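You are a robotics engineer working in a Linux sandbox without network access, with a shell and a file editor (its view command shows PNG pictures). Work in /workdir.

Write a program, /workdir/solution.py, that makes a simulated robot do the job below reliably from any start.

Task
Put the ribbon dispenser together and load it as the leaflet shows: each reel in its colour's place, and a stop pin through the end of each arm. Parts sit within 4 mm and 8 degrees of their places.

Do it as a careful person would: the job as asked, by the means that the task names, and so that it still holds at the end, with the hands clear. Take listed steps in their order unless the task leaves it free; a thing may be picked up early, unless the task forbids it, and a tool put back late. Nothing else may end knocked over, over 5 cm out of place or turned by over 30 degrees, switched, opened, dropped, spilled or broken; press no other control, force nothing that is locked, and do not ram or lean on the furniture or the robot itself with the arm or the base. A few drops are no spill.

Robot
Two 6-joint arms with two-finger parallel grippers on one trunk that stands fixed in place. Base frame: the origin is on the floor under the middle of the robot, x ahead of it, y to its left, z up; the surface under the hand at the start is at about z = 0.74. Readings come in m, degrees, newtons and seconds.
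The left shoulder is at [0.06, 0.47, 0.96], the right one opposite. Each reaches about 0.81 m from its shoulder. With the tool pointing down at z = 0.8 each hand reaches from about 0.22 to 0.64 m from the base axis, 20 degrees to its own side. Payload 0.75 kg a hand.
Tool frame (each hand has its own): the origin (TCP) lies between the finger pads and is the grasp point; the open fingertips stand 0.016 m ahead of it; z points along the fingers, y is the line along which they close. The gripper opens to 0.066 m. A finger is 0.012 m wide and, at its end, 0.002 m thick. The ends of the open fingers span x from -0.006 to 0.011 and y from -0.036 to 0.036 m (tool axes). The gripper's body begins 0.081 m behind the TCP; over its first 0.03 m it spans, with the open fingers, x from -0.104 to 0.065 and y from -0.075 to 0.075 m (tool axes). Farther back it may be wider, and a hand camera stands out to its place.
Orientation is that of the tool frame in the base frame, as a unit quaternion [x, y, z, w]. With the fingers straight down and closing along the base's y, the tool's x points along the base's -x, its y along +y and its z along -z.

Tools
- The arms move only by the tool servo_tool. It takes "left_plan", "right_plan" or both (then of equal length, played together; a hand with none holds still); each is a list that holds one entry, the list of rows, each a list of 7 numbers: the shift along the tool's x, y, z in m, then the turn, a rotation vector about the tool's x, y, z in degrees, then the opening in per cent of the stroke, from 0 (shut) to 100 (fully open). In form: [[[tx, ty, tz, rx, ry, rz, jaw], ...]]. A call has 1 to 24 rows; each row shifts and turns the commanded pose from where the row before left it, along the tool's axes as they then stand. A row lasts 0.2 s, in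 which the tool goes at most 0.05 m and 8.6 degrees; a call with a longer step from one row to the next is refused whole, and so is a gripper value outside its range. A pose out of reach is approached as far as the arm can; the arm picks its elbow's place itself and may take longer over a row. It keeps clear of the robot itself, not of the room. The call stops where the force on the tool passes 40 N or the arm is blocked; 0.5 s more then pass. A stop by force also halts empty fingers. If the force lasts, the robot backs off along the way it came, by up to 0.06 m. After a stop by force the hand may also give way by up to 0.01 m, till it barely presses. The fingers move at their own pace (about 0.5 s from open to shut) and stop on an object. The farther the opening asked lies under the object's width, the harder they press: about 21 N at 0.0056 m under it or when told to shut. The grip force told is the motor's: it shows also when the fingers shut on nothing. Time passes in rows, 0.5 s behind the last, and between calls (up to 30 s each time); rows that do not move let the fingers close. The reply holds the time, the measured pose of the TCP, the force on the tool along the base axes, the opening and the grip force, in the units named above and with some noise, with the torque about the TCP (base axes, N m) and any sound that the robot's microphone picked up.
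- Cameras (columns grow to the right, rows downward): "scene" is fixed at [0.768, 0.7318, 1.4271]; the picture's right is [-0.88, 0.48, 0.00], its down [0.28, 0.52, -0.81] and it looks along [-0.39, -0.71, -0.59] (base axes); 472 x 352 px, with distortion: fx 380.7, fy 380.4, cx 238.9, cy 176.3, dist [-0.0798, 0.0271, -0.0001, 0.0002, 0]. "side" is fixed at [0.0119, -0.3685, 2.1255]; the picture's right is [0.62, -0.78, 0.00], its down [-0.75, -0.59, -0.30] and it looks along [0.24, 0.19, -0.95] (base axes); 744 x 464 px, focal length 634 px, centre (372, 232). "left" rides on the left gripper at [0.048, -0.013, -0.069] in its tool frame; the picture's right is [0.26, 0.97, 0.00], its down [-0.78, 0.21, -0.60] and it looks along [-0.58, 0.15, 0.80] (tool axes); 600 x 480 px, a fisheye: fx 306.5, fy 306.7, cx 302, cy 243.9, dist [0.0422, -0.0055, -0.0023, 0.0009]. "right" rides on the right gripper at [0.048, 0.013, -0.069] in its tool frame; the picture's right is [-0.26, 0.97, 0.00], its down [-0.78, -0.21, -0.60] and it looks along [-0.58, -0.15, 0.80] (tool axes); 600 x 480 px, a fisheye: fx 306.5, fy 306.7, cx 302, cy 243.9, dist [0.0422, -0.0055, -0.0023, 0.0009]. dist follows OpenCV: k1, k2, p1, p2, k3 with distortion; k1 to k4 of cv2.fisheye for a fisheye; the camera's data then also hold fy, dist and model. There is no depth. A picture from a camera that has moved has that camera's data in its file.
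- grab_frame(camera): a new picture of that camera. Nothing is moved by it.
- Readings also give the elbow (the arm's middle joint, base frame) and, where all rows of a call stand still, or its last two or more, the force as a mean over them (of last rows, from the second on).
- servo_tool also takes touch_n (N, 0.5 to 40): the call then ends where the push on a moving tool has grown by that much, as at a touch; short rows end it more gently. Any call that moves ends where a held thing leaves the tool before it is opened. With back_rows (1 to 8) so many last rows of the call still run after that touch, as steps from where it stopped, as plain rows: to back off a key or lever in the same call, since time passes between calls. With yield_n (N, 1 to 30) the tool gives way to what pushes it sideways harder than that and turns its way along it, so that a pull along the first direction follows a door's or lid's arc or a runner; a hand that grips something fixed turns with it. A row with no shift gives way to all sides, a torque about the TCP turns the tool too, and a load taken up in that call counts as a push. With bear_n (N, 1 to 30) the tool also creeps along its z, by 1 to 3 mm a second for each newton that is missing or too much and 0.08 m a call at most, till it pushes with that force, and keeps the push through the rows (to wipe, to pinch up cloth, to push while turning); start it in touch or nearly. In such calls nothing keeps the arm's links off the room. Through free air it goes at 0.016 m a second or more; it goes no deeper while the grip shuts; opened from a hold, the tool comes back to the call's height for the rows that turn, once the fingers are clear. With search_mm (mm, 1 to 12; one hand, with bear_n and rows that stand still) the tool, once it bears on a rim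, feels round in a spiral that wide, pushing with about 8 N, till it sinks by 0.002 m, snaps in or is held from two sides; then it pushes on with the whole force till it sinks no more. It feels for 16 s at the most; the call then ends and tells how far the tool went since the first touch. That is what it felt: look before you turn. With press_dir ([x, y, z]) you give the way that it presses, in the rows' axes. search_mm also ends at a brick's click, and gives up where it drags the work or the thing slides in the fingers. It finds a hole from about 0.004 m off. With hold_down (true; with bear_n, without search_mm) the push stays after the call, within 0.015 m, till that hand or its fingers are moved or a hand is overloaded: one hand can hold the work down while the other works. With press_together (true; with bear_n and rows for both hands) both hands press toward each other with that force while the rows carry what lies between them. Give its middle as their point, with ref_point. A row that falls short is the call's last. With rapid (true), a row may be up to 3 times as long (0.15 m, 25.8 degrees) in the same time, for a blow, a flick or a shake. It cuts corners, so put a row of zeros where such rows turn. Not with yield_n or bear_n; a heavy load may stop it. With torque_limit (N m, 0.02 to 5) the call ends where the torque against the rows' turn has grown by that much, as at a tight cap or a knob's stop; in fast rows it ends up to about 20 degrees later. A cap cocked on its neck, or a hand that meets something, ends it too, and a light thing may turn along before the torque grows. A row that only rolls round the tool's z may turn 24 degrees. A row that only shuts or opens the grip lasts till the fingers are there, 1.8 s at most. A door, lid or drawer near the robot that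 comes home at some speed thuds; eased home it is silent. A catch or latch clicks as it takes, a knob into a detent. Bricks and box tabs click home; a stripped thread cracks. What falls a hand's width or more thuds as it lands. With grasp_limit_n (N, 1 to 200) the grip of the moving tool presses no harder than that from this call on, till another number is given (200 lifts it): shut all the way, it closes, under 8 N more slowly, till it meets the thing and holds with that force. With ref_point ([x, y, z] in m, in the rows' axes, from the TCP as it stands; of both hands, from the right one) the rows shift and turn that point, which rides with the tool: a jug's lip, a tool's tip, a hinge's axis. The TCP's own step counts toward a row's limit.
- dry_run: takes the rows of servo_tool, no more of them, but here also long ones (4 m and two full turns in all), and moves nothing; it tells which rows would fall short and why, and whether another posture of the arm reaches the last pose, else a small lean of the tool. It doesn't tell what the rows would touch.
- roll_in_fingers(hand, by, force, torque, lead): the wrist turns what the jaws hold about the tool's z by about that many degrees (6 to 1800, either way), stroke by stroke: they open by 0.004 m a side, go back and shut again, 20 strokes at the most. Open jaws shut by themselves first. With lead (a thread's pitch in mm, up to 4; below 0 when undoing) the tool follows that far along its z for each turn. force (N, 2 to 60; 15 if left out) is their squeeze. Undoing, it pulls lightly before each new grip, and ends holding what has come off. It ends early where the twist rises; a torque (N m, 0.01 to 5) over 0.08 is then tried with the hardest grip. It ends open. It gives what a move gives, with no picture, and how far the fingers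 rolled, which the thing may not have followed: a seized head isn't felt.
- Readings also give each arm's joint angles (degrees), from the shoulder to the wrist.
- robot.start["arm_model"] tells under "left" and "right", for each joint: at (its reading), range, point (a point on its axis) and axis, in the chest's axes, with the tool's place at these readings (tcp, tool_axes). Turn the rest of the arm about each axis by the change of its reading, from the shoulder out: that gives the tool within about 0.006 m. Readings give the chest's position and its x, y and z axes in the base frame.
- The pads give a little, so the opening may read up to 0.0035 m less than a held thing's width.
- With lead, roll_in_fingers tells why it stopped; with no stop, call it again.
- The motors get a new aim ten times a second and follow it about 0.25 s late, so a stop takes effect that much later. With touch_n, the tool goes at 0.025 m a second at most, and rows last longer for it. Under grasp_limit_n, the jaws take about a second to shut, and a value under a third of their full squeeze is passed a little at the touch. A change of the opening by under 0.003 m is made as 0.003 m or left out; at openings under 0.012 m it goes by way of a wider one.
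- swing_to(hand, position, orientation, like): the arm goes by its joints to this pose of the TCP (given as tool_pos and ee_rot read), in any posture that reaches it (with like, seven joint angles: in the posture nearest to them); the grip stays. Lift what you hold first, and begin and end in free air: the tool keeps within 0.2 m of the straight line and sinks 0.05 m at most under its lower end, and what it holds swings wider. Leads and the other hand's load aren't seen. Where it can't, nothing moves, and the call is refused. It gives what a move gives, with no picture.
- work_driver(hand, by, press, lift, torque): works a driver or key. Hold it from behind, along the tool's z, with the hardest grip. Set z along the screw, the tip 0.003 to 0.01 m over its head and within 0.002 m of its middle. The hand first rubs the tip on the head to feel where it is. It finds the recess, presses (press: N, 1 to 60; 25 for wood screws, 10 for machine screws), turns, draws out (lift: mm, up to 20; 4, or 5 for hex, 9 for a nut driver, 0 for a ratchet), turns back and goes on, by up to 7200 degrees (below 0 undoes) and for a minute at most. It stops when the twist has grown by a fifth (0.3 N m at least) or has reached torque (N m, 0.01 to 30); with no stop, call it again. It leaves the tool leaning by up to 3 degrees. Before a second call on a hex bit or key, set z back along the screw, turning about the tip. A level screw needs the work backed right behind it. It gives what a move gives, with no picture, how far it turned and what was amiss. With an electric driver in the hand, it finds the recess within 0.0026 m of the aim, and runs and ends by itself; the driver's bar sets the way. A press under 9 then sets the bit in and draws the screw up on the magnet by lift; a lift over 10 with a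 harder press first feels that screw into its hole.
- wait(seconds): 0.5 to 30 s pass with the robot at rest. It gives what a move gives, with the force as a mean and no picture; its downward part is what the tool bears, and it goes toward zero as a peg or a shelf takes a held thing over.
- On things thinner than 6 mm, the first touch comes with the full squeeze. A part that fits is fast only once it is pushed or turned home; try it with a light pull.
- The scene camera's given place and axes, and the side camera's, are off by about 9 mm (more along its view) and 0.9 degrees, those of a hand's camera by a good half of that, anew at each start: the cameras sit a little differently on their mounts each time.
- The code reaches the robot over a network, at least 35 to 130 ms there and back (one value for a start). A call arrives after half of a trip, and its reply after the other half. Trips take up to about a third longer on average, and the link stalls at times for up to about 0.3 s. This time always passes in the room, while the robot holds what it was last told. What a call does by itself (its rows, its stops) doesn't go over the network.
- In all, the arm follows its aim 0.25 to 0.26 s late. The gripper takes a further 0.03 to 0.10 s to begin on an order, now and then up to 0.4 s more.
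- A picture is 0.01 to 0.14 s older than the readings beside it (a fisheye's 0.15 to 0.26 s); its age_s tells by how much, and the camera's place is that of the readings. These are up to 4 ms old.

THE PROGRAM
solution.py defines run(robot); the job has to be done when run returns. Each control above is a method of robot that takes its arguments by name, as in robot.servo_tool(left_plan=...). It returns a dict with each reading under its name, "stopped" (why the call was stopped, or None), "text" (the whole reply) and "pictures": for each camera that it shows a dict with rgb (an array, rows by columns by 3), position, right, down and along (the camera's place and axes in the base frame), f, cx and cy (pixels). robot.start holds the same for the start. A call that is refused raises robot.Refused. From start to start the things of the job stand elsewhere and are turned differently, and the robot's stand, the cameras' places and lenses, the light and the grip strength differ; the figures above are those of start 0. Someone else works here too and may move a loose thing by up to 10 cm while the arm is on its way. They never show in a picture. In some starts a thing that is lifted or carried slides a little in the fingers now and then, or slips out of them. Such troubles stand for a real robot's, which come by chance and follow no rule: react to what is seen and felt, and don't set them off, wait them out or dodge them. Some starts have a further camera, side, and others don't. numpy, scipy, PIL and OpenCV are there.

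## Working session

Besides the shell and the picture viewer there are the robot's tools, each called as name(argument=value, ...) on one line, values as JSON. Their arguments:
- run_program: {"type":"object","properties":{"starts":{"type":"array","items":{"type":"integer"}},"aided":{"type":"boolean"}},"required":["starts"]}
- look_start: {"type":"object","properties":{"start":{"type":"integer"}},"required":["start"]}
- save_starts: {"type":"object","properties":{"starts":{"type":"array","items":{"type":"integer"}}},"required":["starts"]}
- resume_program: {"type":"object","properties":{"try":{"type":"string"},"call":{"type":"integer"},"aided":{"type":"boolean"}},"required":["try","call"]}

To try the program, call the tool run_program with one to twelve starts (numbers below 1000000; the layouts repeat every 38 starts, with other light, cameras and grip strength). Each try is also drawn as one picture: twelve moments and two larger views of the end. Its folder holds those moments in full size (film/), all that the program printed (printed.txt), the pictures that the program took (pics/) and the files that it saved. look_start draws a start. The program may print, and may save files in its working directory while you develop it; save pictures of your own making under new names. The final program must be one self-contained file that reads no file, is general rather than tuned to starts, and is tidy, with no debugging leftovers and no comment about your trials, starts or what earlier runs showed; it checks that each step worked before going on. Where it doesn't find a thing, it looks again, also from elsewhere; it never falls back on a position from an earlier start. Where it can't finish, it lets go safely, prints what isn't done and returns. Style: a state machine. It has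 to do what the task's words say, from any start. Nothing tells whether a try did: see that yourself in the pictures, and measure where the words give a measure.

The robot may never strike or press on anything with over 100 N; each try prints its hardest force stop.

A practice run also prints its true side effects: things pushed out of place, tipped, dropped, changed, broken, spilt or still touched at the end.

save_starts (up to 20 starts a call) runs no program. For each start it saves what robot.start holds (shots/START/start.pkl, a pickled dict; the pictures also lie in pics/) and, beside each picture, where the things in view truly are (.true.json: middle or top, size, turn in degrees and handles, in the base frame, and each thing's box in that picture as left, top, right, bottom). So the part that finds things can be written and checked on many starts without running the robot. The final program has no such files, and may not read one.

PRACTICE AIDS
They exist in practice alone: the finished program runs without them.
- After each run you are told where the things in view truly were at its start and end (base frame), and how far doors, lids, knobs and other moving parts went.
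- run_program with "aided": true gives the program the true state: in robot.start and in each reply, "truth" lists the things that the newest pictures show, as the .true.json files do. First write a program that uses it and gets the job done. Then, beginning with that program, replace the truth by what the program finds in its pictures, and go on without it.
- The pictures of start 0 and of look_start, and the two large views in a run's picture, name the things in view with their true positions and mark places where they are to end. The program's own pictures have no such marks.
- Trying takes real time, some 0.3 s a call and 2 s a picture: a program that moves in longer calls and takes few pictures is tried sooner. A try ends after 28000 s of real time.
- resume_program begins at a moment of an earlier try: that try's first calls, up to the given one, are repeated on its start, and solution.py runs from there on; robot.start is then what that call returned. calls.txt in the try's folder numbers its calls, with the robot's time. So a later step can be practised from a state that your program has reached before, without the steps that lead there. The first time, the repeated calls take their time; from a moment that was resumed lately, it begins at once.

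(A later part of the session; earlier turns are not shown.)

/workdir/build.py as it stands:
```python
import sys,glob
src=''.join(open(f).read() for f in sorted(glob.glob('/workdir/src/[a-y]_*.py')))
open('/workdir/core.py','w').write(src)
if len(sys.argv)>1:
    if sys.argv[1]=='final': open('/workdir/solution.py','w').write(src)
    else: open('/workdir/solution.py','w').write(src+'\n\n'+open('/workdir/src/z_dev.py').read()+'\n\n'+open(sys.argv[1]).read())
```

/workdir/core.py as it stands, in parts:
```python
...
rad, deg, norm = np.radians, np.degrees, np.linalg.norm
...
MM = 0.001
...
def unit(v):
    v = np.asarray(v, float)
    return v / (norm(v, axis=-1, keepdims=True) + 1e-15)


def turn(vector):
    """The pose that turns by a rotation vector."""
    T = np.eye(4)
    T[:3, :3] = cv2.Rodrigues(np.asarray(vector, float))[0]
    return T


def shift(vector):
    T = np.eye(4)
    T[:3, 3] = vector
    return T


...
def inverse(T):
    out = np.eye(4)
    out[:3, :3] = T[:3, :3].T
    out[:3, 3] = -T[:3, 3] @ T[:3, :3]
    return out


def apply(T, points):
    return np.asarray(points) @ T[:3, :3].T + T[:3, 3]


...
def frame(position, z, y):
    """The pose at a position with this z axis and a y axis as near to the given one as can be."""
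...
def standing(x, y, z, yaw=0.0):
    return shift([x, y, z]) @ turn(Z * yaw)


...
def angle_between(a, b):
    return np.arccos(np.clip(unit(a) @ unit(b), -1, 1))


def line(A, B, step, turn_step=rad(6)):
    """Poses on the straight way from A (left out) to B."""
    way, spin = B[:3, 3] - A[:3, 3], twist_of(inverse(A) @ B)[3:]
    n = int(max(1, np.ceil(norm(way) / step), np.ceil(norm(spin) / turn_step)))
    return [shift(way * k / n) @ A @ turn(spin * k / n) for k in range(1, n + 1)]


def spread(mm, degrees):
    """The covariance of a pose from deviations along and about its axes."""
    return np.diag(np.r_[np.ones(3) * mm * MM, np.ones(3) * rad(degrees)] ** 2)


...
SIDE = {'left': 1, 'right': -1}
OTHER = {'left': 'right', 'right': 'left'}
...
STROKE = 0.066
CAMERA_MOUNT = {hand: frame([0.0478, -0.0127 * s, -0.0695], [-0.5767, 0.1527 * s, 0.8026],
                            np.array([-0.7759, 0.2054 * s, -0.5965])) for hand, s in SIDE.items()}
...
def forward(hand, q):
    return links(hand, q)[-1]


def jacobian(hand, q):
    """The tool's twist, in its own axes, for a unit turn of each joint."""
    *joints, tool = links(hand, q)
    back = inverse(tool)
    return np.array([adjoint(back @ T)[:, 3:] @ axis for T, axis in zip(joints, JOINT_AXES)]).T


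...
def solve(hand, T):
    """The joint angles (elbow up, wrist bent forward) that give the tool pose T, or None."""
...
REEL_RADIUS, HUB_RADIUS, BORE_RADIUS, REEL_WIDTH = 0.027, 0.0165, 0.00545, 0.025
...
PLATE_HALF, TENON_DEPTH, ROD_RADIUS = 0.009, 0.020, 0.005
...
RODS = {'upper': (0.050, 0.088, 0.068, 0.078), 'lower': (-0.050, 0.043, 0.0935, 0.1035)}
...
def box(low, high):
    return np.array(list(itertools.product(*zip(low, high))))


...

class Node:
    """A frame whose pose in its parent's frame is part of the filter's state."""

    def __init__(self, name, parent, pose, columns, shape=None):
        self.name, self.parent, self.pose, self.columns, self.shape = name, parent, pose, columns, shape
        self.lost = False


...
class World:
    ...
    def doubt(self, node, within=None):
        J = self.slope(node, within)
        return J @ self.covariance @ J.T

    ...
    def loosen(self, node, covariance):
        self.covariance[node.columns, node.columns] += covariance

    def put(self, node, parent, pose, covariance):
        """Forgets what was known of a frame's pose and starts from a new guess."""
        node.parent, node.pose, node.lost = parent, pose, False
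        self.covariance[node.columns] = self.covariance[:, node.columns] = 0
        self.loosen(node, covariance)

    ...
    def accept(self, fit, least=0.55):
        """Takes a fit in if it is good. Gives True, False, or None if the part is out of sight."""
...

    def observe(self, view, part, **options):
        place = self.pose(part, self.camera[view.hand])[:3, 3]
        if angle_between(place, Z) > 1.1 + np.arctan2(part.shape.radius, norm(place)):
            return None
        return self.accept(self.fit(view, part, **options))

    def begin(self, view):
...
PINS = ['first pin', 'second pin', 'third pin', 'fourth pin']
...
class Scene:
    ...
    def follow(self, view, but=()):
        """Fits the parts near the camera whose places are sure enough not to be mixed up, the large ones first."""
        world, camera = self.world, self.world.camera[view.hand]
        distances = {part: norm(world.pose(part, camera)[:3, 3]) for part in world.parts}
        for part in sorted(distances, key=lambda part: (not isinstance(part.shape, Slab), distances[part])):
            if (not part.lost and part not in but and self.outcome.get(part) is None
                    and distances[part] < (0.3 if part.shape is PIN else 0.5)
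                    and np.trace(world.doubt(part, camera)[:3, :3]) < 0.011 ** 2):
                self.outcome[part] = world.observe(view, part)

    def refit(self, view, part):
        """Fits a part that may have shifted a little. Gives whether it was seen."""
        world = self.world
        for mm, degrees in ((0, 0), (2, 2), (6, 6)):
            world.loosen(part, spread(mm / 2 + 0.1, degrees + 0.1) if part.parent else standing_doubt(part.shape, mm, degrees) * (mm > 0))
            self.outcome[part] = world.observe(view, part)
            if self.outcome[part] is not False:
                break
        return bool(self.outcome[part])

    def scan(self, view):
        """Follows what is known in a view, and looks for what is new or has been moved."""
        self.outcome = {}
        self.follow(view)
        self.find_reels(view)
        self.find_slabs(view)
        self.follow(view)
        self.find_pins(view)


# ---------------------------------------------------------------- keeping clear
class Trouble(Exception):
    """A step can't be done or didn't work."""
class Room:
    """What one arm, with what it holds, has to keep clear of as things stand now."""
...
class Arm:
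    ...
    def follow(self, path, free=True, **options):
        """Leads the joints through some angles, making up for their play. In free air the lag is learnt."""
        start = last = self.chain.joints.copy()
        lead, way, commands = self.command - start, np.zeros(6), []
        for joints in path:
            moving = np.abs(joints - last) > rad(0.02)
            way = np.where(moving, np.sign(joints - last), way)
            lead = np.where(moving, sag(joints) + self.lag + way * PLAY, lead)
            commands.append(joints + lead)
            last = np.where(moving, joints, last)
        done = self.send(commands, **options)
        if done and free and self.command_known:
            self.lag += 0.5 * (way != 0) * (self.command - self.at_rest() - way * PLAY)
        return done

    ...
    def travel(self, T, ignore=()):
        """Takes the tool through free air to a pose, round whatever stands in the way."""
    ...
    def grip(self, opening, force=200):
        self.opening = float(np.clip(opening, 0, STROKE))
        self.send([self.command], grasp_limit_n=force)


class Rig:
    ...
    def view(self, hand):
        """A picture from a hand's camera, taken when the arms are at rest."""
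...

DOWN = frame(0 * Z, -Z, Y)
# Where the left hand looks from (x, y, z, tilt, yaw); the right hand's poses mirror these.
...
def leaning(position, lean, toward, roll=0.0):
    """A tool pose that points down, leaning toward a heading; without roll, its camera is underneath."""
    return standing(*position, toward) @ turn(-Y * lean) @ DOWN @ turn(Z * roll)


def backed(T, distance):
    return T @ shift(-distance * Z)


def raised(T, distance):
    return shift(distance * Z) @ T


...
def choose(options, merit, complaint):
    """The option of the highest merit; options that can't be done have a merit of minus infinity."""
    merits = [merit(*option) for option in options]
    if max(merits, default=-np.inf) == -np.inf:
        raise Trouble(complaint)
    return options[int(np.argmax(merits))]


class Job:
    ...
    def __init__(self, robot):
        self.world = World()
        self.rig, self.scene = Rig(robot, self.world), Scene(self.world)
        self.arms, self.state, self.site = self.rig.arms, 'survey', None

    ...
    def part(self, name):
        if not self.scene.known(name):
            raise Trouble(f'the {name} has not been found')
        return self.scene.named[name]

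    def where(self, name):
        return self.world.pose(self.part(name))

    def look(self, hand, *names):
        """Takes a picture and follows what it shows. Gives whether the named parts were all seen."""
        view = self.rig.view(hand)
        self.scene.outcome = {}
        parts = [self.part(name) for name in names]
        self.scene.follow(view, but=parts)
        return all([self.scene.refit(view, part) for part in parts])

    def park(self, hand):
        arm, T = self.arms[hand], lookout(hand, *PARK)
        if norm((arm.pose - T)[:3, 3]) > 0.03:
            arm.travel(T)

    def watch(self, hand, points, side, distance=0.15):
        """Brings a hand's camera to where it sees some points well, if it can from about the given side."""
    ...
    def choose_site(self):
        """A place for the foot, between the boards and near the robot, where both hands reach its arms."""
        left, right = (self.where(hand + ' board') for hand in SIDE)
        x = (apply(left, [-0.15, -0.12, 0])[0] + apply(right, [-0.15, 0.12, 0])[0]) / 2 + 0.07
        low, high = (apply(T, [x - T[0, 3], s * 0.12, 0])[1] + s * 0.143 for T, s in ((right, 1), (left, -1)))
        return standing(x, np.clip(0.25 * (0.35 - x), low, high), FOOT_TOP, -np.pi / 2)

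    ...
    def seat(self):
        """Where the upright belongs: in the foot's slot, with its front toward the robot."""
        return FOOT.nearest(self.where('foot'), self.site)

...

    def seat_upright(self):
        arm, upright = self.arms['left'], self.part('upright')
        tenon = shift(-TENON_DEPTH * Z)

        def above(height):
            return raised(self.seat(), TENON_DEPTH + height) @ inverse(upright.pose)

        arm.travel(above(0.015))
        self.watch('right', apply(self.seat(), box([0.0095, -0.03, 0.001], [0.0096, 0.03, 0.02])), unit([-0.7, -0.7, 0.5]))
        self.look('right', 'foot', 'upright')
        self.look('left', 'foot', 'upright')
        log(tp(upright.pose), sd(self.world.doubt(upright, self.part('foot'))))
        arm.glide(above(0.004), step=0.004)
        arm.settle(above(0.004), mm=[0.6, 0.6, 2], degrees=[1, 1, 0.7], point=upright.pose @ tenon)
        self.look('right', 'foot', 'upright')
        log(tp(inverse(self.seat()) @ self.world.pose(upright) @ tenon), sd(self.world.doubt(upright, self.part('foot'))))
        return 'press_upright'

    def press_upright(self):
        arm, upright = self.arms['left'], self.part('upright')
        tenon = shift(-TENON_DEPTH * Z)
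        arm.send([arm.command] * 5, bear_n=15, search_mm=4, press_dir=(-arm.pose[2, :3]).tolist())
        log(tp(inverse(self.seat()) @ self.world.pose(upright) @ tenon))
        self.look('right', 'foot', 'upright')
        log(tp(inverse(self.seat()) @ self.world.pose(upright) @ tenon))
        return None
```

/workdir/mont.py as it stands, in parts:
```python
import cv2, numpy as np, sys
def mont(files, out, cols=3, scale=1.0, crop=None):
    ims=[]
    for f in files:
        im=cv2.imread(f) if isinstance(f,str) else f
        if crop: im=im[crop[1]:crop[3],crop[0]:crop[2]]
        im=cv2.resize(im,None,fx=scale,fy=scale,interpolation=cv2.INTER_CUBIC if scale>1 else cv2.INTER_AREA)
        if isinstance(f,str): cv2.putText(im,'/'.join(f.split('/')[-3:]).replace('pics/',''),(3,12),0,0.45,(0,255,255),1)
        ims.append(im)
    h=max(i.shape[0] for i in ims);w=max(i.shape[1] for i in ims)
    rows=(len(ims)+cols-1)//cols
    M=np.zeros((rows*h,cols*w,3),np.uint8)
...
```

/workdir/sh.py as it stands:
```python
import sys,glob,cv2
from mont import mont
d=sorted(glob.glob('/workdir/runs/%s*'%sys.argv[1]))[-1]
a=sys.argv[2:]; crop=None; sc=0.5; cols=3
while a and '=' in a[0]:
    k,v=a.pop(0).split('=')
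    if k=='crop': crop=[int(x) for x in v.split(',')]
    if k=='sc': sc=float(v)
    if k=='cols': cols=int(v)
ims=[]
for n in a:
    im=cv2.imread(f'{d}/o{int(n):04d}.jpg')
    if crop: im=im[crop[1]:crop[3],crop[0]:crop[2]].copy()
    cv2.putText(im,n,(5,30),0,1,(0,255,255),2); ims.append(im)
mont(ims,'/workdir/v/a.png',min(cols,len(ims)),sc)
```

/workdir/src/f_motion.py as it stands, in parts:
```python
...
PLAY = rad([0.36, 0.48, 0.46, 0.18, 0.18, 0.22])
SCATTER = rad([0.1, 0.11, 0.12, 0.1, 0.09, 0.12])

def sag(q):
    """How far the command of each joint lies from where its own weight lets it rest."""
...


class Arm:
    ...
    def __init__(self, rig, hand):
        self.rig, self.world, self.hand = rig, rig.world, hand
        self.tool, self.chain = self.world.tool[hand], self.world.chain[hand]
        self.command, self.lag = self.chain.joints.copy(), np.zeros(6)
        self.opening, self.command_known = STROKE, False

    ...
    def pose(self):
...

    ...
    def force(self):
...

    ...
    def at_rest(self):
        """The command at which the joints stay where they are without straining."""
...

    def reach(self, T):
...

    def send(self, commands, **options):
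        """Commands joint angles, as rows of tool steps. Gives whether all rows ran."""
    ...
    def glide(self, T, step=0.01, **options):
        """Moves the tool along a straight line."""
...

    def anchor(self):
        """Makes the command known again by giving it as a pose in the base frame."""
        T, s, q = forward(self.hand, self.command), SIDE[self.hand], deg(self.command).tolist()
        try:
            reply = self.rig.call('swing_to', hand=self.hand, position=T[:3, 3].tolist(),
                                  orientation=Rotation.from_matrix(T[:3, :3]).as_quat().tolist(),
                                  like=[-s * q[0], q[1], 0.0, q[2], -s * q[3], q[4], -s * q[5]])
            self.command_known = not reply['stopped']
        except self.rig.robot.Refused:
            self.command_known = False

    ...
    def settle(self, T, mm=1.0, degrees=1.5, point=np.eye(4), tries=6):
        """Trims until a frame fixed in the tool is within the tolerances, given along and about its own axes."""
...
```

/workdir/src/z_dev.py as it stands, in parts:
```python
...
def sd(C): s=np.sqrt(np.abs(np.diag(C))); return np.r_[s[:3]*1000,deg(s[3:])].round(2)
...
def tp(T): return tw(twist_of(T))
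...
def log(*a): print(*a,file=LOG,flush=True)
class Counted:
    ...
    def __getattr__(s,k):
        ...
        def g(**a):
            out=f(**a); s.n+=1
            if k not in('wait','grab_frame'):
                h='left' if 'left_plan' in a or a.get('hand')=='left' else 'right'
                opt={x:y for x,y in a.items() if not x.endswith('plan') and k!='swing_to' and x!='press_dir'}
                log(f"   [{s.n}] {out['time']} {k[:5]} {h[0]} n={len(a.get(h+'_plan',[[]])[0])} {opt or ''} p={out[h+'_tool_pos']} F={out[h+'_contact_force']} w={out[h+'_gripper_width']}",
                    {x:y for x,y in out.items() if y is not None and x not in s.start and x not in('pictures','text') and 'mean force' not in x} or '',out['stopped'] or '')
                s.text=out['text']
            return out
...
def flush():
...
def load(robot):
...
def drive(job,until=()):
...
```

resume_program(try="016_start18", call=96)

```text
start 18: the program ran to its end; ended at 245 s after 63 calls; force stops 0; side effects: rr upright is still touched; picture: runs/017_start18/film.png
truly, at the start (base frame, m): dispenser foot middle [0.444, 0.004, 0.754], turned 179.0 degrees; dispenser upright middle [0.499, 0.347, 0.81], turned -86.0 degrees; ribbon reel middle [0.383, 0.425, 0.77], turned -86.0 degrees; ribbon reel middle [0.299, -0.362, 0.77], turned -92.0 degrees; ribbon reel middle [0.292, 0.33, 0.77], turned 30.0 degrees; ribbon reel middle [0.383, -0.365, 0.77], turned -92.0 degrees; ribbon reel middle [0.312, 0.247, 0.77], turned -86.0 degrees; ribbon reel middle [0.306, -0.19, 0.77], turned -92.0 degrees; ribbon reel middle [0.299, 0.418, 0.77], turned -86.0 degrees; ribbon reel middle [0.396, 0.253, 0.77], turned -86.0 degrees; ribbon reel middle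 [0.46, -0.298, 0.77], turned 72.0 degrees; ribbon reel middle [0.39, -0.194, 0.77], turned -92.0 degrees; stop pin middle [0.528, -0.21, 0.761], turned -92.0 degrees; stop pin middle [0.526, -0.26, 0.761], turned -92.0 degrees; stop pin middle [0.525, -0.31, 0.761], turned -92.0 degrees; stop pin middle [0.523, -0.36, 0.761], turned -92.0 degrees
truly, at the end (base frame, m): dispenser foot middle [0.351, 0.005, 0.754], turned 95.0 degrees; dispenser upright middle [0.352, -0.002, 0.834], turned -86.0 degrees; ribbon reel middle [0.383, 0.425, 0.77], turned -86.0 degrees; ribbon reel middle [0.299, -0.362, 0.77], turned -92.0 degrees; ribbon reel middle [0.292, 0.33, 0.77], turned 30.0 degrees; ribbon reel middle [0.383, -0.365, 0.77], turned -92.0 degrees; ribbon reel middle [0.312, 0.247, 0.77], turned -86.0 degrees; ribbon reel middle [0.306, -0.19, 0.77], turned -92.0 degrees; ribbon reel middle [0.299, 0.418, 0.77], turned -86.0 degrees; ribbon reel middle [0.396, 0.253, 0.77], turned -86.0 degrees; ribbon reel middle [0.46, -0.298, 0.77], turned 72.0 degrees; ribbon reel middle [0.39, -0.194, 0.77], turned -92.0 degrees; stop pin middle [0.528, -0.21, 0.761], turned -92.0 degrees; stop pin middle [0.526, -0.26, 0.761], turned -92.0 degrees; stop pin middle [0.525, -0.31, 0.761], turned -92.0 degrees; stop pin middle [0.523, -0.36, 0.761], turned -92.0 degrees
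```

```bash
cd /workdir; grep -v '^   \[' runs/017_start18/log.txt | cut -c1-700 | grep -v PARTS; grep search runs/017_start18/log.txt | cut -c1-600; cat > t19.py <<'E'
from core import *
import pickle
np.set_printoptions(suppress=True,linewidth=200,precision=2)
D=pickle.load(open('runs/017_start18/D.pkl','rb'))
E=[];T=[]
for c,q,F,M in D:
    R=forward('left',q)[:3,:3]; tau=jacobian('left',q).T@np.r_[R.T@F,R.T@M]
    E.append(deg(c-q)); T.append(tau)
E=np.array(E);T=np.array(T)
for j in range(6):
    A=np.c_[E[:,j],np.ones(len(E))]; k,res=np.linalg.lstsq(A,T[:,j],rcond=None)[:2]; print(j,k,np.sqrt(res/len(E)),'range',T[:16,j].min().round(2),T[:16,j].max().round(2))
print(np.c_[E,T])
E
python3 t19.py
```

```text
resume at [166.5, 0.3554, 0.233]
/workdir/runs/016_start18/ck_166.5_0.3554_0.233_96.pkl
[10.06 -1.49  6.14  0.   -0.17 -0.23]
[ 9.75 -1.91  1.87 -0.03 -0.13 -0.41] [0.33, -0.16, 0.2]
[10.2  -1.73 -0.04  0.03 -0.15 -0.52] [-0.17, -0.75, 5.56]
[11.55 -0.49  0.02  0.46 -0.38 -0.81] [0.47, -1.68, 9.86]
[12.51 -0.04 -0.17  0.73 -0.56 -1.  ] [0.01, -0.53, 12.08]
[12.84  0.24 -0.18  0.87 -0.91 -1.05] [1.76, -2.92, 11.15]
[12.69  0.23 -0.2   0.93 -1.2  -1.08] [2.13, -4.96, 10.25]
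[12.27  0.39 -0.29  0.99 -1.35 -1.17] [2.72, -5.44, 9.85]
[11.14  0.19 -0.22  1.02 -1.58 -1.18] [3.2, -6.7, 9.12]
[10.1   0.38 -0.49  1.07 -1.73 -1.07] [3.38, -7.83, 8.32]
[ 8.83  0.49 -0.54  1.23 -1.81 -1.05] [3.68, -8.3, 8.25]
[ 7.41 -0.08 -0.62  1.22 -1.84 -1.15] [3.65, -7.82, 8.0]
[ 5.74 -0.48 -0.72  1.25 -1.82 -1.24] [3.43, -8.25, 8.32]
[ 5.79  0.25 -0.26  1.17 -2.15 -1.19]
  view 156 r blue:0.99/14/1 pink:0.80/5/1 foot:1.00/12/1 upright:0.73/52/8
e_rot: [-0.017, 0.987, -0.017, 0.161]
left_contact_force: [-2.4, 2.1, 10.7]
left_mean force: [0.48, 0.53, 7.89]
left_ft_torque: [0.39, 0.11, 0.21]
left_gripper_width: 0.0174
left_gripper_force: 33.0
left_joint angles: [64.1, 41.6, 0.0, 66.2, -17.8, 63.6, 72.7]
left_elbow: [0.1669, 0.2509, 1.1451]
right_tool_pos: [0.2312, -0.0825, 0.8642]
right_ee_rot: [-0.638, 0.647, -0.018, 0.418]
right_contact_force: [0.9, 0.4, -1.2]
right_mean force: [-0.01, -0.2, 0.43]
right_ft_torque: [0.02, 0.02, 0.0]
right_gripper_width: 0.066
right_gripper_force: 0.0
right_joint angles: [78.4, 12.1, 0.0, 133.2, -106.3, 28.0, 86.8]
right_elbow: [0.0839, -0.351, 1.241]
left joints allow a turn about the tool's z of: [240.0, -100.0]
the left tool went since the first touch: [0.0019, -0.0041, -0.0007]
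chest position: [-0.0001, 0.0002, 0.96]
chest axes: [[1.0, 0.0, 0.0001], [0.0, 1.0, -0.0001], [-0.0001, 0.0001, 1.0]]
[ 8.    2.06 -1.01  1.12 -0.97 -1.17]
[ 7.    0.41  0.07  0.01 -0.19 -0.82]
  view 159 r blue:0.86/18/0 pink:0.78/8/1 foot:0.96/13/0 upright:0.82/53/61 upright:0.82/53/4
   [157] 244.2 servo l n=5 {'bear_n': 15, 'search_mm': 3} p=[0.3553, -0.0112, 0.8638] F=[-2.4, 2.1, 10.7] w=0.0174 {"left joints allow a turn about the tool's z of": [240.0, -100.0], 'the left tool went since the first touch': [0.0019, -0.0041, -0.0007]} 
0 [-1.5 -0. ] [0.34] range -0.73 0.63
1 [-2.56 -4.08] [2.57] range -0.02 2.67
2 [-3.93 -1.69] [0.93] range -1.69 2.92
3 [-0.63  0.26] [0.22] range -0.28 0.05
4 [-0.95 -0.69] [1.38] range -1.84 1.8
5 [-0.17 -0.02] [0.05] range -0.08 0.09
[[-0.07 -2.63 -0.76  0.54 -0.28 -0.58  0.01  2.67  1.25 -0.21 -0.15  0.05]
 [ 0.16 -0.86 -0.85  0.17 -0.29  0.31  0.43  1.7   2.85 -0.22  1.7  -0.08]
 [-0.07 -1.04  0.27  0.58 -0.61 -0.59  0.04 -0.02  0.06  0.05  0.09  0.09]
 [ 0.14 -2.37 -0.41  0.11 -0.07  0.23 -0.67  1.11 -1.53 -0.07 -1.78 -0.05]
 [-0.09 -0.67 -1.26  0.47  0.06 -0.36  0.45  1.82  2.82 -0.24  1.6   0.03]
 [ 0.3  -2.44 -0.21  0.09 -0.4   0.29 -0.6   1.03 -1.61 -0.02 -1.73  0.01]
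 [ 0.03 -0.75 -1.    0.2  -0.27 -0.2   0.58  1.81  2.86 -0.11  1.64  0.08]
 [ 0.11 -2.53  0.02  0.4  -0.56  0.11 -0.73  0.93 -1.63 -0.08 -1.78 -0.02]
 [ 0.03 -0.77 -0.91  0.46 -0.51 -0.12  0.45  1.48  2.64 -0.21  1.63  0.03]
 [ 0.24 -2.51 -0.04  0.1  -0.46  0.38 -0.65  1.1  -1.57 -0.05 -1.76  0.01]
 [-0.11 -2.42 -0.21  0.71 -0.09 -0.41 -0.34  1.2  -1.28  0.01 -1.62  0.06]
 [-0.11 -0.52 -1.29  0.53 -0.12 -0.28  0.63  1.75  2.78 -0.15  1.63  0.04]
 [-0.12 -0.67 -1.16  0.34  0.24 -0.01  0.5   1.62  2.32 -0.13  1.28 -0.08]
 [-0.18 -0.69 -1.07  0.41 -0.02 -0.58  0.61  1.75  2.92 -0.08  1.8   0.04]
 [ 0.1  -2.36 -0.47  0.32 -0.11 -0.3  -0.54  0.98 -1.69 -0.05 -1.84  0.04]
 [-0.06 -2.6  -0.73  0.41 -0.23 -0.45 -0.08  2.67  1.24 -0.28 -0.21  0.06]
 [-0.14 -0.78 -0.01  0.6  -0.47 -0.05  0.12 -0.05 -0.05  0.01  0.03  0.01]
 [-0.12 -0.71  0.27  0.61 -0.74 -0.23 -0.28 -2.83 -1.56  0.01  0.08  0.05]
 [-0.03 -0.39  0.42  0.32 -0.8  -0.4  -0.3  -5.4  -3.27  0.38 -0.28  0.1 ]
 [ 0.05 -0.06  0.52  0.17 -0.94 -0.52 -0.1  -6.25 -3.35  0.5   0.21  0.11]
 [ 0.13 -0.14  0.62  0.13 -0.61 -0.42 -0.03 -6.37 -4.24  0.59 -0.71  0.08]
 [ 0.19 -0.18  0.68  0.15 -0.34 -0.33 -0.46 -6.1  -4.58  0.46 -1.17  0.06]
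 [ 0.25 -0.32  0.91  0.15 -0.26 -0.37 -0.27 -6.03 -4.74  0.49 -1.36 -0.01]
 [ 0.29 -0.22  0.71  0.18  0.04 -0.28 -0.45 -5.88 -5.05  0.42 -1.77 -0.02]
 [ 0.33 -0.29  0.76  0.15  0.17 -0.09 -0.67 -5.58 -5.17  0.21 -2.03 -0.09]
 [ 0.42 -0.29  0.74  0.    0.3   0.09 -0.66 -5.67 -5.41  0.26 -2.22 -0.11]
 [ 0.51 -0.32  0.76  0.02  0.32  0.07 -0.52 -5.49 -5.22  0.31 -2.12 -0.12]
 [ 0.59 -0.33  0.76 -0.01  0.33  0.07 -0.74 -5.72 -5.46  0.25 -2.23 -0.14]]
```

```bash
cd /workdir
python3 - <<'E'
p='/workdir/src/f_motion.py'; s=open(p).read()
s=s.replace('''SCATTER = rad(''','''STIFFNESS = np.array([43, 265, 227, 78, 37, 10.4])
SCATTER = rad(''')
s=s.replace('''    def anchor(self):''','''    def bear(self, poses, force, point, **options):
        """Leads the tool through poses in touch with something, on which a point of it then exerts a force."""
        last, way, commands = self.chain.joints, np.zeros(6), []
        strain = np.zeros(6)
        for k, T in enumerate(poses):
            joints = self.reach(T)
            push = force @ T[:3, :3]
            strain = np.r_[push, np.cross(point, push)] @ jacobian(self.hand, joints) / STIFFNESS
            way = np.clip(way + (joints - last) / rad(0.1), -1, 1)
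            share = min(1.0, (k + 1) / (0.6 * len(poses)))
            commands.append(joints + sag(joints) + self.lag + way * PLAY + share * strain + (1 - share) * self.strain)
            last = joints
        self.strain = strain
        return self.send(commands, **options)

    def anchor(self):''')
s=s.replace("self.opening, self.command_known = STROKE, False","self.opening, self.command_known, self.strain = STROKE, False, np.zeros(6)")
open(p,'w').write(s)
E
cat > exp.py <<'E'
def run(robot):
    job=load(robot); self=job; W=job.world; arm=job.arms['left']; up=job.part('upright'); arm.strain=np.zeros(6)
    corner=shift([-0.009,-0.03,-0.02]); mouth=shift([-0.009,-0.03,0])
    def rel(): return tp(inverse(self.seat()@mouth) @ W.pose(up) @ corner)
    def at(x,y,z,a,b): return self.seat()@mouth@shift(np.array([x,y,z])*MM)@turn(rad([b,-a,0]))@inverse(up.pose@corner)
    def see(t):
        r=rel(); job.look('right','foot','upright'); log('==',t,r,'seen',rel(),'foot',tp(self.seat())[[0,1,5]],'e',deg(arm.command-arm.at_rest()))
    def bear(T,f,n=6):
        P=line(arm.pose,T,0.002,rad(1)); P=P+[P[-1]]*max(0,n-len(P))
        arm.bear(P,self.seat()[:3,:3]@f,(up.pose@corner)[:3,3])
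    arm.glide(at(4,7,10,0,0)); arm.glide(at(4,7,6,5,5)); arm.glide(at(4,7,2,5,5),step=0.002)
    arm.settle(at(4,7,2,5,5),mm=[1.2,2,1.5],degrees=[1,1,0.7],point=up.pose@corner); see('hover')
    bear(at(4,7,-1.2,5,5),[0,0,-3]); see('down')
    bear(at(0,7,-3,5,5),[-2.5,0,-3]); see('side')
    bear(at(0,7,-4.6,0,5),[-1,0,-3]); see('level')
    bear(at(0,0,-5.5,0,5),[0,-3,-3]); see('end')
    bear(at(0,0,-9,0,0),[0,-1.5,-4]); see('straight')
    corner=shift([0,0,-0.02]); mouth=np.eye(4)
    bear(at(0,0,-20,0,0),[0,0,-6]); see('in')
    bear(at(0,0,-20,0,0),[0,0,-20]); see('home')
    bear(at(0,0,-20,0,0),[0,0,0]); see('rest'); flush()
E
python3 build.py exp.py
```

```text
(no output)
```

resume_program(try="016_start18", call=96)

```text
start 18: the program ran to its end; ended at 201 s after 31 calls; force stops 0; side effects: rr upright is still touched; picture: runs/018_start18/film.png
truly, at the start (base frame, m): dispenser foot middle [0.444, 0.004, 0.754], turned 179.0 degrees; dispenser upright middle [0.499, 0.347, 0.81], turned -86.0 degrees; ribbon reel middle [0.383, 0.425, 0.77], turned -86.0 degrees; ribbon reel middle [0.299, -0.362, 0.77], turned -92.0 degrees; ribbon reel middle [0.292, 0.33, 0.77], turned 30.0 degrees; ribbon reel middle [0.383, -0.365, 0.77], turned -92.0 degrees; ribbon reel middle [0.312, 0.247, 0.77], turned -86.0 degrees; ribbon reel middle [0.306, -0.19, 0.77], turned -92.0 degrees; ribbon reel middle [0.299, 0.418, 0.77], turned -86.0 degrees; ribbon reel middle [0.396, 0.253, 0.77], turned -86.0 degrees; ribbon reel middle [0.46, -0.298, 0.77], turned 72.0 degrees; ribbon reel middle [0.39, -0.194, 0.77], turned -92.0 degrees; stop pin middle [0.528, -0.21, 0.761], turned -92.0 degrees; stop pin middle [0.526, -0.26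, 0.761], turned -92.0 degrees; stop pin middle [0.525, -0.31, 0.761], turned -92.0 degrees; stop pin middle [0.523, -0.36, 0.761], turned -92.0 degrees
truly, at the end (base frame, m): dispenser foot middle [0.34, 0.005, 0.754], turned 94.0 degrees; dispenser upright middle [0.34, 0.005, 0.814], turned -86.0 degrees; ribbon reel middle [0.383, 0.425, 0.77], turned -86.0 degrees; ribbon reel middle [0.299, -0.362, 0.77], turned -92.0 degrees; ribbon reel middle [0.292, 0.33, 0.77], turned 30.0 degrees; ribbon reel middle [0.383, -0.365, 0.77], turned -92.0 degrees; ribbon reel middle [0.312, 0.247, 0.77], turned -86.0 degrees; ribbon reel middle [0.306, -0.19, 0.77], turned -92.0 degrees; ribbon reel middle [0.299, 0.418, 0.77], turned -86.0 degrees; ribbon reel middle [0.396, 0.253, 0.77], turned -86.0 degrees; ribbon reel middle [0.46, -0.298, 0.77], turned 72.0 degrees; ribbon reel middle [0.39, -0.194, 0.77], turned -92.0 degrees; stop pin middle [0.528, -0.21, 0.761], turned -92.0 degrees; stop pin middle [0.526, -0.26, 0.761], turned -92.0 degrees; stop pin middle [0.525, -0.31, 0.761], turned -92.0 degrees; stop pin middle [0.523, -0.36, 0.761], turned -92.0 degrees
```

```bash
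cd /workdir; grep -v '^   \[' runs/018_start18/log.txt | cut -c1-300 | grep -v PARTS | sed 's/blue.*foot:/foot:/'; grep '^   \[' runs/018_start18/log.txt | cut -c1-110|tail -9
```

```text
resume at [166.5, 0.3554, 0.233]
/workdir/runs/016_start18/ck_166.5_0.3554_0.233_96.pkl
    trim [ 1.32 -2.42  1.24 -0.12 -0.17 -0.23] -> [-0.14  2.62  1.11 -0.18 -0.24  0.31]
    trim [-0.14  2.62  1.11 -0.18 -0.24  0.31] -> [-0.59  0.91  1.11 -0.53 -0.17  0.31]
== hover [ 4.68  6.2   0.86  5.55 -4.81 -0.28] seen [ 4.31  6.5   1.08  5.63 -4.86 -0.27] foot [343.79   3.63 -84.68] e [-0.18 -0.5   0.34  0.25 -0.08 -0.4 ]
  view 103 r foot:0.89/19/0 upright:0.81/50/2
== down [ 1.69  8.6  -0.99  4.84 -4.71  0.58] seen [ 1.87  8.75 -1.22  4.87 -4.73  0.62] foot [343.76   3.62 -84.68] e [ 0.14  0.78  0.2  -0.11 -0.55  0.38]
  view 106 r foot:0.90/19/0 upright:0.83/50/2
== side [-5.6   6.43 -4.56  4.82 -4.04 -0.05] seen [-5.01  6.75 -4.44  4.82 -4.48  0.09] foot [343.71   3.6  -84.69] e [ 0.43 -0.01  0.62  0.24  0.35  0.64]
  view 109 r foot:0.56/19/6 upright:0.83/49/24
== level [-7.99  9.38 -3.4   4.77  1.07  0.47] seen [-7.53  9.84 -3.82  4.79  0.94  0.43] foot [343.69   3.62 -84.7 ] e [-0.43  1.11 -0.4   0.08 -0.45  0.22]
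  view 112 r foot:0.59/18/2 upright:0.82/52/4
== end [-1.91 -7.71 -8.07  4.88  0.82 -0.38] seen [-0.52  1.18 -8.66  5.91  1.46  0.13] foot [336.08   4.96 -85.34] e [-1.4  -0.19  0.46 -0.59 -0.45 -0.06]
  view 115 r foot:0.89/12/15 upright:0.88/50/30 upright:0.86/49/2
== straight [ 0.3  -3.65 -8.41  0.09  0.26  0.06] seen [ 0.13 -3.29 -7.95  0.24  0.21  0.25] foot [336.16   4.67 -85.5 ] e [-0.04  1.01 -0.09 -0.7  -0.05  0.64]
  view 118 r foot:0.73/13/10 upright:0.89/49/3
== in [ -0.61  -3.24 -19.45  -0.13   0.14   0.21] seen [ -0.14  -2.99 -19.29  -0.1   -0.11   0.39] foot [336.06   4.56 -85.53] e [ 0.65  1.41  0.64  0.04 -0.22  0.48]
  view 121 r foot:0.70/11/4 upright:0.84/50/13
== home [ -0.47  -3.41 -19.51  -0.34   0.33   0.21] seen [ -0.31  -2.89 -19.36  -0.11   0.17   0.29] foot [335.95   4.49 -85.54] e [ 1.    2.76  1.32 -0.08 -0.19  0.35]
  view 124 r foot:0.71/11/3 upright:0.86/50/15
== rest [  0.01  -2.7  -19.2   -0.33   0.07   0.15] seen [  0.15  -2.3  -19.11  -0.13  -0.04   0.22] foot [335.89   4.35 -85.54] e [ 0.47  0.57 -0.2   0.35 -0.47  0.31]
  view 127 r foot:0.71/11/3 upright:0.86/50/5
   [101] 172.2 servo l n=2  p=[0.3509, -0.0023, 0.8701] F=[3.2, -5.6, -4.4] w=0.0174 {"left joints allow a tur
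   [104] 175.5 servo l n=6  p=[0.3543, 0.001, 0.8676] F=[-4.1, 3.4, -2.0] w=0.0174 {"left joints allow a turn 
   [107] 178.8 servo l n=6  p=[0.3516, 0.0065, 0.8641] F=[1.6, -7.0, -3.5] w=0.0174 {"left joints allow a turn
   [110] 182.2 servo l n=7  p=[0.3557, 0.0012, 0.8644] F=[-4.5, 10.0, -0.5] w=0.0174 {"left joints allow a tur
   [113] 185.6 servo l n=7  p=[0.3383, -0.0067, 0.8602] F=[6.0, -5.3, -2.1] w=0.0174 {"left joints allow a tur
   [116] 189.6 servo l n=7  p=[0.3436, -0.0044, 0.8567] F=[-2.8, 6.4, -0.8] w=0.0174 {"left joints allow a tur
   [119] 193.1 servo l n=7  p=[0.3442, -0.0037, 0.845] F=[-1.4, 0.1, 2.7] w=0.0174 {"left joints allow a turn 
   [122] 196.3 servo l n=6  p=[0.3443, -0.0041, 0.8446] F=[-4.7, 1.7, 16.2] w=0.0174 {"left joints allow a tur
   [125] 199.5 servo l n=6  p=[0.3449, -0.0042, 0.8447] F=[-3.4, 2.8, -2.4] w=0.0174 {"left joints allow a tur
```

```bash
cd /workdir; grep '^   \[' runs/018_start18/log.txt | sed 's/.*allow a turn[^]]*\]//' | sort | uniq -c; python3 sh.py 018 sc=0.8 cols=1 127
```

```text
     13 } 
```

View /workdir/v/a.png

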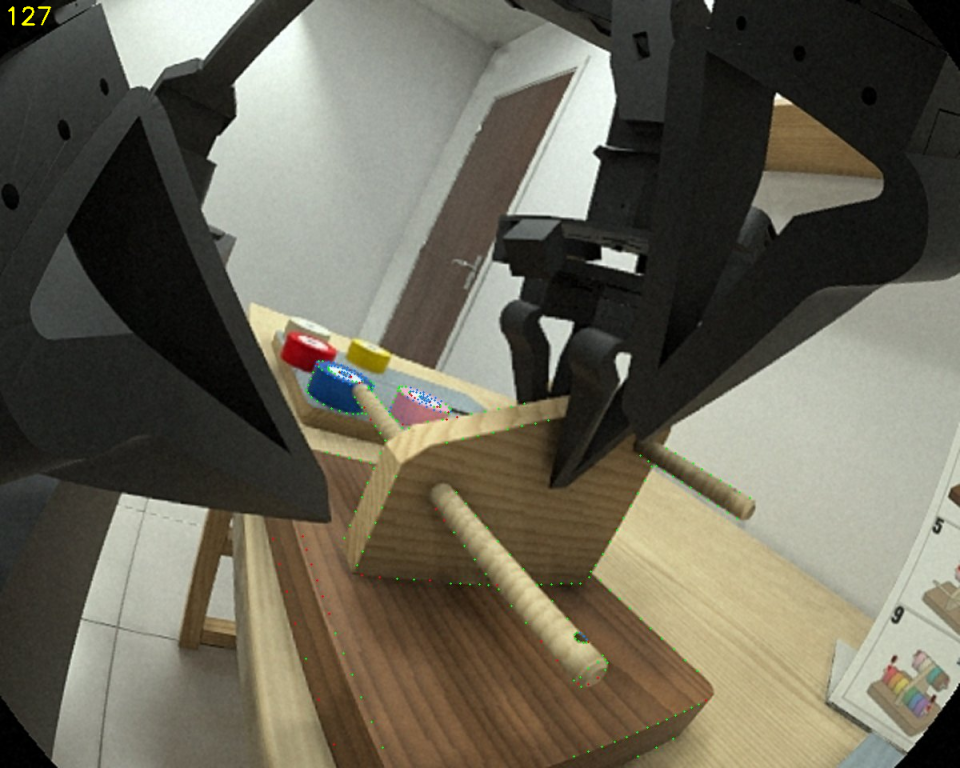

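```bash
cd /workdir; python3 - <<'E'
p='/workdir/src/z_dev.py'; s=open(p).read()
s=s.replace("and 'mean force' not in x}","and 'mean force' not in x and 'allow' not in x}")
open(p,'w').write(s)

p='/workdir/src/d_world.py'; s=open(p).read()
s=s.replace('''class Node:''','''def sliding(mm, degrees):
    """The covariance of a slide over a level top."""
    return spread(np.array([mm, mm, 0]), np.array([0, 0, degrees]))


class Node:''')
s=s.replace('''    def observe(self, view, part, **options):
        place = self.pose(part, self.camera[view.hand])[:3, 3]
        if angle_between(place, Z) > 1.1 + np.arctan2(part.shape.radius, norm(place)):
            return None
        return self.accept(self.fit(view, part, **options))
''','''    def observe(self, view, part, least=0.55):
        place = self.pose(part, self.camera[view.hand])[:3, 3]
        if angle_between(place, Z) > 1.1 + np.arctan2(part.shape.radius, norm(place)):
            return None
        return self.accept(self.fit(view, part), least)
''')
open(p,'w').write(s)

p='/workdir/src/e_finding.py'; s=open(p).read()
old=s[s.index("    def refit(self, view, part):"):s.index("    def scan(self, view):")]
new='''    def refit(self, view, part):
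        """Fits a part that may have slid on the table or in the fingers. Gives whether it was seen."""
        world, root, best = self.world, part, None
        while root.parent in world.parts:
            root = root.parent
        for mm, degrees in ((0.1, 0.1), (2, 1.5), (6, 5)):
            slip = sliding(mm, degrees * (not root.shape.round)) if root.parent is None else spread(mm / 2, degrees)
            world.loosen(root, slip)
            fit = world.fit(view, part)
            world.loosen(root, -slip)
            merit = fit.support * (fit.surprise < 20) * (fit.evidence >= 6) - 0.015 * mm
            if best is None or merit > best[0]:
                best = merit, fit, slip
            if merit > 0.9:
                break
        world.loosen(root, best[2])
        self.outcome[part] = world.accept(best[1])
        return bool(self.outcome[part])

'''
s=s.replace(old,new)
s=s.replace("self.outcome[part] = world.observe(view, part)\n\n    def refit","self.outcome[part] = world.observe(view, part, 0.72)\n\n    def refit")
open(p,'w').write(s)

p='/workdir/src/g_job.py'; s=open(p).read()
s=s.replace('''        self.scene.follow(view, but=parts)
        return all([self.scene.refit(view, part) for part in parts])
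''','''        seen = [self.scene.refit(view, part) for part in parts]
        self.scene.follow(view, but=parts)
        return all(seen)

    def stir(self):
        """Takes in that the foot may have been shoved."""
        self.world.loosen(self.part('foot'), sliding(2, 1))
''')
s=s.replace('''DOWN = frame''','''# The leaflet's steps after the upright: the part, its rod, the side as seen from the front, and how many
# reels lie between it and the plate.
STEPS = [('cream', 'upper', -1, 0), ('teal', 'upper', 1, 0), ('pink', 'upper', -1, 1), ('brown', 'upper', 1, 1),
         ('first pin', 'upper', -1, 2), ('second pin', 'upper', 1, 2),
         ('yellow', 'lower', -1, 0), ('green', 'lower', 1, 0), ('orange', 'lower', -1, 1), ('blue', 'lower', 1, 1),
         ('red', 'lower', -1, 2), ('purple', 'lower', 1, 2), ('third pin', 'lower', -1, 3), ('fourth pin', 'lower', 1, 3)]
HAND_FOR = {-1: 'left', 1: 'right'}
DOWN = frame''')
s=s.replace("self.arms, self.state, self.site = self.rig.arms, 'survey', None","self.arms, self.state, self.site, self.step = self.rig.arms, 'survey', None, 0")
s=s.replace("/ 2 + 0.07\n","/ 2 + 0.075\n")
s=s[:s.index("    def seat_upright(self):")]+'''    def seat_upright(self):
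        """Dips a corner of the tenon into the slot, slides it against two walls, straightens it and pushes it home."""
        arm, upright = self.arms['left'], self.part('upright')
        mouth = shift([-PLATE_HALF, -0.03, 0])
        corner = shift(-TENON_DEPTH * Z) @ mouth

        def at(mm, sideways=0, forward=0):
            return (self.seat() @ mouth @ shift(np.array(mm) * MM) @ turn(rad([forward, -sideways, 0]))
                    @ inverse(upright.pose @ corner))

        def bear(T, force):
            arm.bear(T, self.seat()[:3, :3] @ force, (upright.pose @ corner)[:3, 3])
            self.stir()

        def depth():
            if not self.look('right', 'foot', 'upright'):
                raise Trouble('the tenon and its slot do not show')
            log('==', tp(inverse(self.seat() @ mouth) @ self.world.pose(upright) @ corner), tp(self.seat())[[0, 1, 5]])
            return -(inverse(self.seat()) @ self.world.pose(upright) @ corner)[2, 3]

        arm.travel(at([4, 7, 15], 5, 5))
        self.watch('right', apply(self.seat(), box([0.0095, -0.03, 0.001], [0.0096, 0.03, 0.015])), unit([-0.7, -0.7, 0.5]))
        for _ in range(4):
            depth()
            arm.glide(at([5, 7, 3], 5, 5), step=0.003)
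            arm.settle(at([5, 7, 3], 5, 5), mm=[1.2, 2, 1.5], degrees=[1, 1, 0.7], point=upright.pose @ corner)
            bear(at([5, 7, -1.2], 5, 5), [0, 0, -3])
            bear(at([0, 7, -3], 5, 5), [-1.5, 0, -3])
            if depth() > 0.002:
                bear(at([0, 7, -4.6], 0, 5), [0, 0, -3])
                bear(at([0, 0, -5.5], 0, 5), [0, -1.5, -3])
                depth()
                bear(at([0, 0, -9]), [0, -1, -4])
                bear(at([0, 0, -20]), [0, 0, -6])
                if depth() > 0.01:
                    bear(at([0, 0, -20]), [0, 0, -20])
                    bear(at([0, 0, -20]), [0, 0, 0])
                    if depth() > TENON_DEPTH - 0.0015:
                        break
            arm.glide(raised(arm.pose, max(depth(), 0) + 0.012), step=0.004, free=False)
        else:
            raise Trouble('the tenon does not go into its slot')
        arm.grip(0.04)
        foot = self.part('foot')
        self.world.put(upright, foot, inverse(self.where('foot')) @ self.seat(), spread(0.15, 0.2))
        arm.glide(backed(arm.pose, 0.06), free=False)
        self.stir()
        if not self.look('right', 'upright', 'foot'):
            raise Trouble('the upright did not stay in its slot')
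        self.park('right')
        return 'next_step'

    def next_step(self):
        if self.step == len(STEPS):
            return None
        return 'take_pin' if STEPS[self.step][0] in PINS else 'take_reel'

    # ------------------------------------------------------------ the reels

    def on_rod(self, out):
        """A frame on the present step's rod, in the upright's frame: some way out, z outward, y level."""
        _, rod, side, _ = STEPS[self.step]
        return frame([side * out, *RODS[rod][:2]], side * X, side * Y)

    def holder(self, part):
        return next((hand for hand in SIDE if part.parent is self.world.tool[hand]), None)

    def take_reel(self):
        name, _, side, _ = STEPS[self.step]
        reel, options = self.part(name), []
        start = self.world.pose(reel)
        rooms = {hand: Room(self.world, hand, STROKE, ignore=[reel]) for hand in SIDE}
        for hand, toward in itertools.product(SIDE, rad(np.arange(0, 360, 10))):
            options.append((hand, turn(Z * toward) @ REEL_HOLD))

        def merit(hand, hold):
            T = shift(start[:3, 3]) @ hold
            ease = self.ease(hand, raised(T, 0.05), T)
            if ease == -np.inf or rooms[hand].gap(self.arms[hand].reach(T)) < 0.002:
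                return -np.inf
            gap = rooms[hand].gap(self.arms[hand].reach(raised(T, 0.012)))
            return ease + 40 * min(gap, 0.015) + 2 * (hand == HAND_FOR[side]) - 0.05 * abs(self.arms[hand].reach(T)[5])

        hand, hold = choose(options, merit, f'the {name} reel is out of reach')
        arm = self.arms[hand]

        def grasp():
            return shift(self.where(name)[:3, 3]) @ hold

        arm.opening = STROKE
        arm.travel(raised(grasp(), 0.05))
        if not self.look(hand, name):
            raise Trouble(f'the {name} reel is not where it was')
        arm.glide(raised(grasp(), 0.022))
        arm.settle(raised(grasp(), 0.022), mm=2.5, degrees=3)
        arm.glide(grasp(), step=0.005)
        arm.settle(grasp(), mm=[1.5, 3, 1.5], degrees=3, tries=3)
        self.close_on_reel(hand, reel)
        arm.glide(raised(arm.pose, 0.04))
        if not self.look(hand, name):
            raise Trouble(f'the {name} reel is not in the hand')
        log('in hand', tp(REEL_HOLD @ reel.pose), sd(self.world.doubt(reel, self.world.camera[hand])))
        return 'thread_reel' if hand == HAND_FOR[side] else 'hand_over'

    def close_on_reel(self, hand, reel):
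        arm = self.arms[hand]
        arm.grip(0)
        if not 0.048 < arm.width < 0.056:
            raise Trouble(f'the fingers missed the {reel.name} reel')
        self.world.put(reel, arm.tool, inverse(REEL_HOLD), spread(2, np.array([2, 2, 0.1])))

    def hand_over(self):
        name, _, side, _ = STEPS[self.step]
        reel, hand = self.part(name), HAND_FOR[side]
        taker, giver = self.arms[hand], self.arms[OTHER[hand]]
        options = []
        for x, spin, quarter in itertools.product((0.04, 0.08, 0.12), rad(np.arange(-90, 91, 15)), (1, -1)):
            place = frame([self.site[0, 3] + x, 0, 0.97], -SIDE[hand] * Y, SIDE[hand] * X) @ turn(Z * spin)
            options.append((place, turn(np.pi * Y) @ turn(Z * quarter * np.pi / 2) @ REEL_HOLD))

        def merit(place, hold):
            given, taken = place @ inverse(reel.pose), place @ hold
            return (min(self.ease(giver.hand, given), self.ease(hand, place @ shift(-0.05 * Z) @ hold, taken))
                    - 0.2 * (given[2, 2] + taken[2, 2]))

        place, hold = choose(options, merit, 'the hands can not meet')
        giver.travel(place @ inverse(reel.pose))
        taker.opening = STROKE
        taker.travel(self.where(name) @ shift(-0.05 * Z) @ hold)
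        if not self.look(hand, name):
            raise Trouble(f'the {name} reel is not in the hand')
        taker.glide(self.where(name) @ shift(-0.022 * Z) @ hold)
        taker.settle(self.where(name) @ shift(-0.022 * Z) @ hold, mm=2, degrees=3)
        taker.glide(self.where(name) @ hold, step=0.005)
        taker.settle(self.where(name) @ hold, mm=1.5, degrees=3, tries=3)
        away = self.where(name)[:3, 2]
        self.close_on_reel(hand, reel)
        giver.grip(STROKE)
        giver.glide(shift(0.05 * away) @ giver.pose)
        self.park(giver.hand)
        if not self.look(hand, name):
            raise Trouble(f'the {name} reel is not in the hand')
        log('in hand', tp(REEL_HOLD @ reel.pose), sd(self.world.doubt(reel, self.world.camera[hand])))
        return 'thread_reel'

    def thread_reel(self):
        name, rod, side, rank = STEPS[self.step]
        reel, upright, hand = self.part(name), self.part('upright'), HAND_FOR[side]
        arm, start, home = self.arms[hand], RODS[rod][3] + REEL_WIDTH / 2, PLATE_HALF + (rank + 0.5) * REEL_WIDTH

        def at(out, up=0.0):
            return raised(self.where('upright') @ self.on_rod(out) @ inverse(reel.pose), up)

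        def out():
            if not self.look(hand, name, 'upright'):
                raise Trouble(f'the {name} reel and its rod do not show')
            log('==', tp(inverse(self.on_rod(start)) @ self.world.pose(reel, upright)), sd(self.world.doubt(reel, upright)), tp(self.where('upright'))[[0, 1, 5]])
            return side * self.world.pose(reel, upright)[0, 3]

        arm.travel(at(start + 0.015, 0.04))
        out()
        for _ in range(6):
            arm.glide(at(start + 0.012))
            out()
            arm.glide(at(start + 0.003), step=0.003)
            arm.settle(at(start + 0.003), mm=[0.6, 0.6, 2], degrees=[1.2, 1.2, 5], point=reel.pose)
            arm.glide(at(start - 0.008), step=0.002, free=False)
            self.stir()
            if out() < start - 0.004:
                break
        else:
            raise Trouble(f'the {name} reel does not go onto its rod')
        arm.glide(at(max(home, RODS[rod][3] - 0.06)), step=0.005, free=False)
        self.stir()
        reached = out()
        arm.grip(STROKE)
        self.world.put(reel, upright, self.on_rod(reached), spread(np.array([0.4, 0.4, 1.5]), np.array([1, 1, 0.1])))
        arm.glide(shift(0.04 * self.where(name)[:3, 2] + 0.02 * Z) @ arm.pose)
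        self.stir()
        log('home?', home, out())
        self.step += 1
        return 'next_step'
'''
s=s.replace('''def backed(T''','''# The tool's pose on a reel: across it, tilted so that the camera looks down its bore.
REEL_HOLD = leaning([0, 0, 0.001], rad(30), 0, np.pi) @ shift([-0.004, 0, -0.010])


def backed(T''')
open(p,'w').write(s)

p='/workdir/src/f_motion.py'; s=open(p).read()
old=s[s.index("    def bear(self, poses"):s.index("    def anchor(self):")]
new='''    def bear(self, goal, force, point, **options):
        """Leads the tool to a pose in touch with something, on which a point of it then exerts a force."""
        poses = line(self.pose, goal, 0.002, rad(1))
        poses += poses[-1:] * (5 - len(poses))
        last, way, commands = self.chain.joints, np.zeros(6), []
        for k, T in enumerate(poses):
            joints, push = self.reach(T), force @ T[:3, :3]
            strain = np.r_[push, np.cross(point, push)] @ jacobian(self.hand, joints) / STIFFNESS
            way = np.clip(way + (joints - last) / rad(0.1), -1, 1)
            share = min(1.0, (k + 1) / (0.6 * len(poses)))
            commands.append(joints + sag(joints) + self.lag + way * PLAY + share * strain + (1 - share) * self.strain)
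            last = joints
        self.strain = strain
        return self.send(commands, **options)

'''
s=s.replace(old,new)
s=s.replace('''        lead, way, commands = self.command - start, np.zeros(6), []
''','''        lead, way, commands = self.command - self.strain - start, np.zeros(6), []
        self.strain = np.zeros(6)
''')
open(p,'w').write(s)
E
cat > exp.py <<'E'
def run(robot):
    job=load(robot)
    for a in job.arms.values(): a.__dict__.setdefault('strain',np.zeros(6))
    job.__dict__.setdefault('step',0)
    drive(job,['take_pin'])
E
python3 build.py exp.py; python3 - <<'E'
from core import *
np.set_printoptions(suppress=True,precision=3)
print(REEL_HOLD); print(apply(REEL_HOLD,CAMERA_MOUNT['left'][:3,3]))
for side in (-1,1):
    U=standing(.35,0,.768,-np.pi/2); T=U@frame([side*.1,.05,.088],side*X,side*Y)@REEL_HOLD; print(T[:3,2],T[:3,0],deg(solve(HAND_FOR[side],T)))
E
```

```text
[[ 0.866  0.     0.5   -0.008]
 [ 0.    -1.     0.    -0.   ]
 [ 0.5    0.    -0.866  0.008]
 [ 0.     0.     0.     1.   ]]
[-0.002  0.013  0.092]
[ 0.    -0.866 -0.5  ] [-0.     0.5   -0.866] [-29.12   28.768 111.288 -90.158  49.162 132.152]
[-0.     0.866 -0.5  ] [ 0.    -0.5   -0.866] [  29.12    28.768  111.288   90.158   49.162 -132.152]
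```

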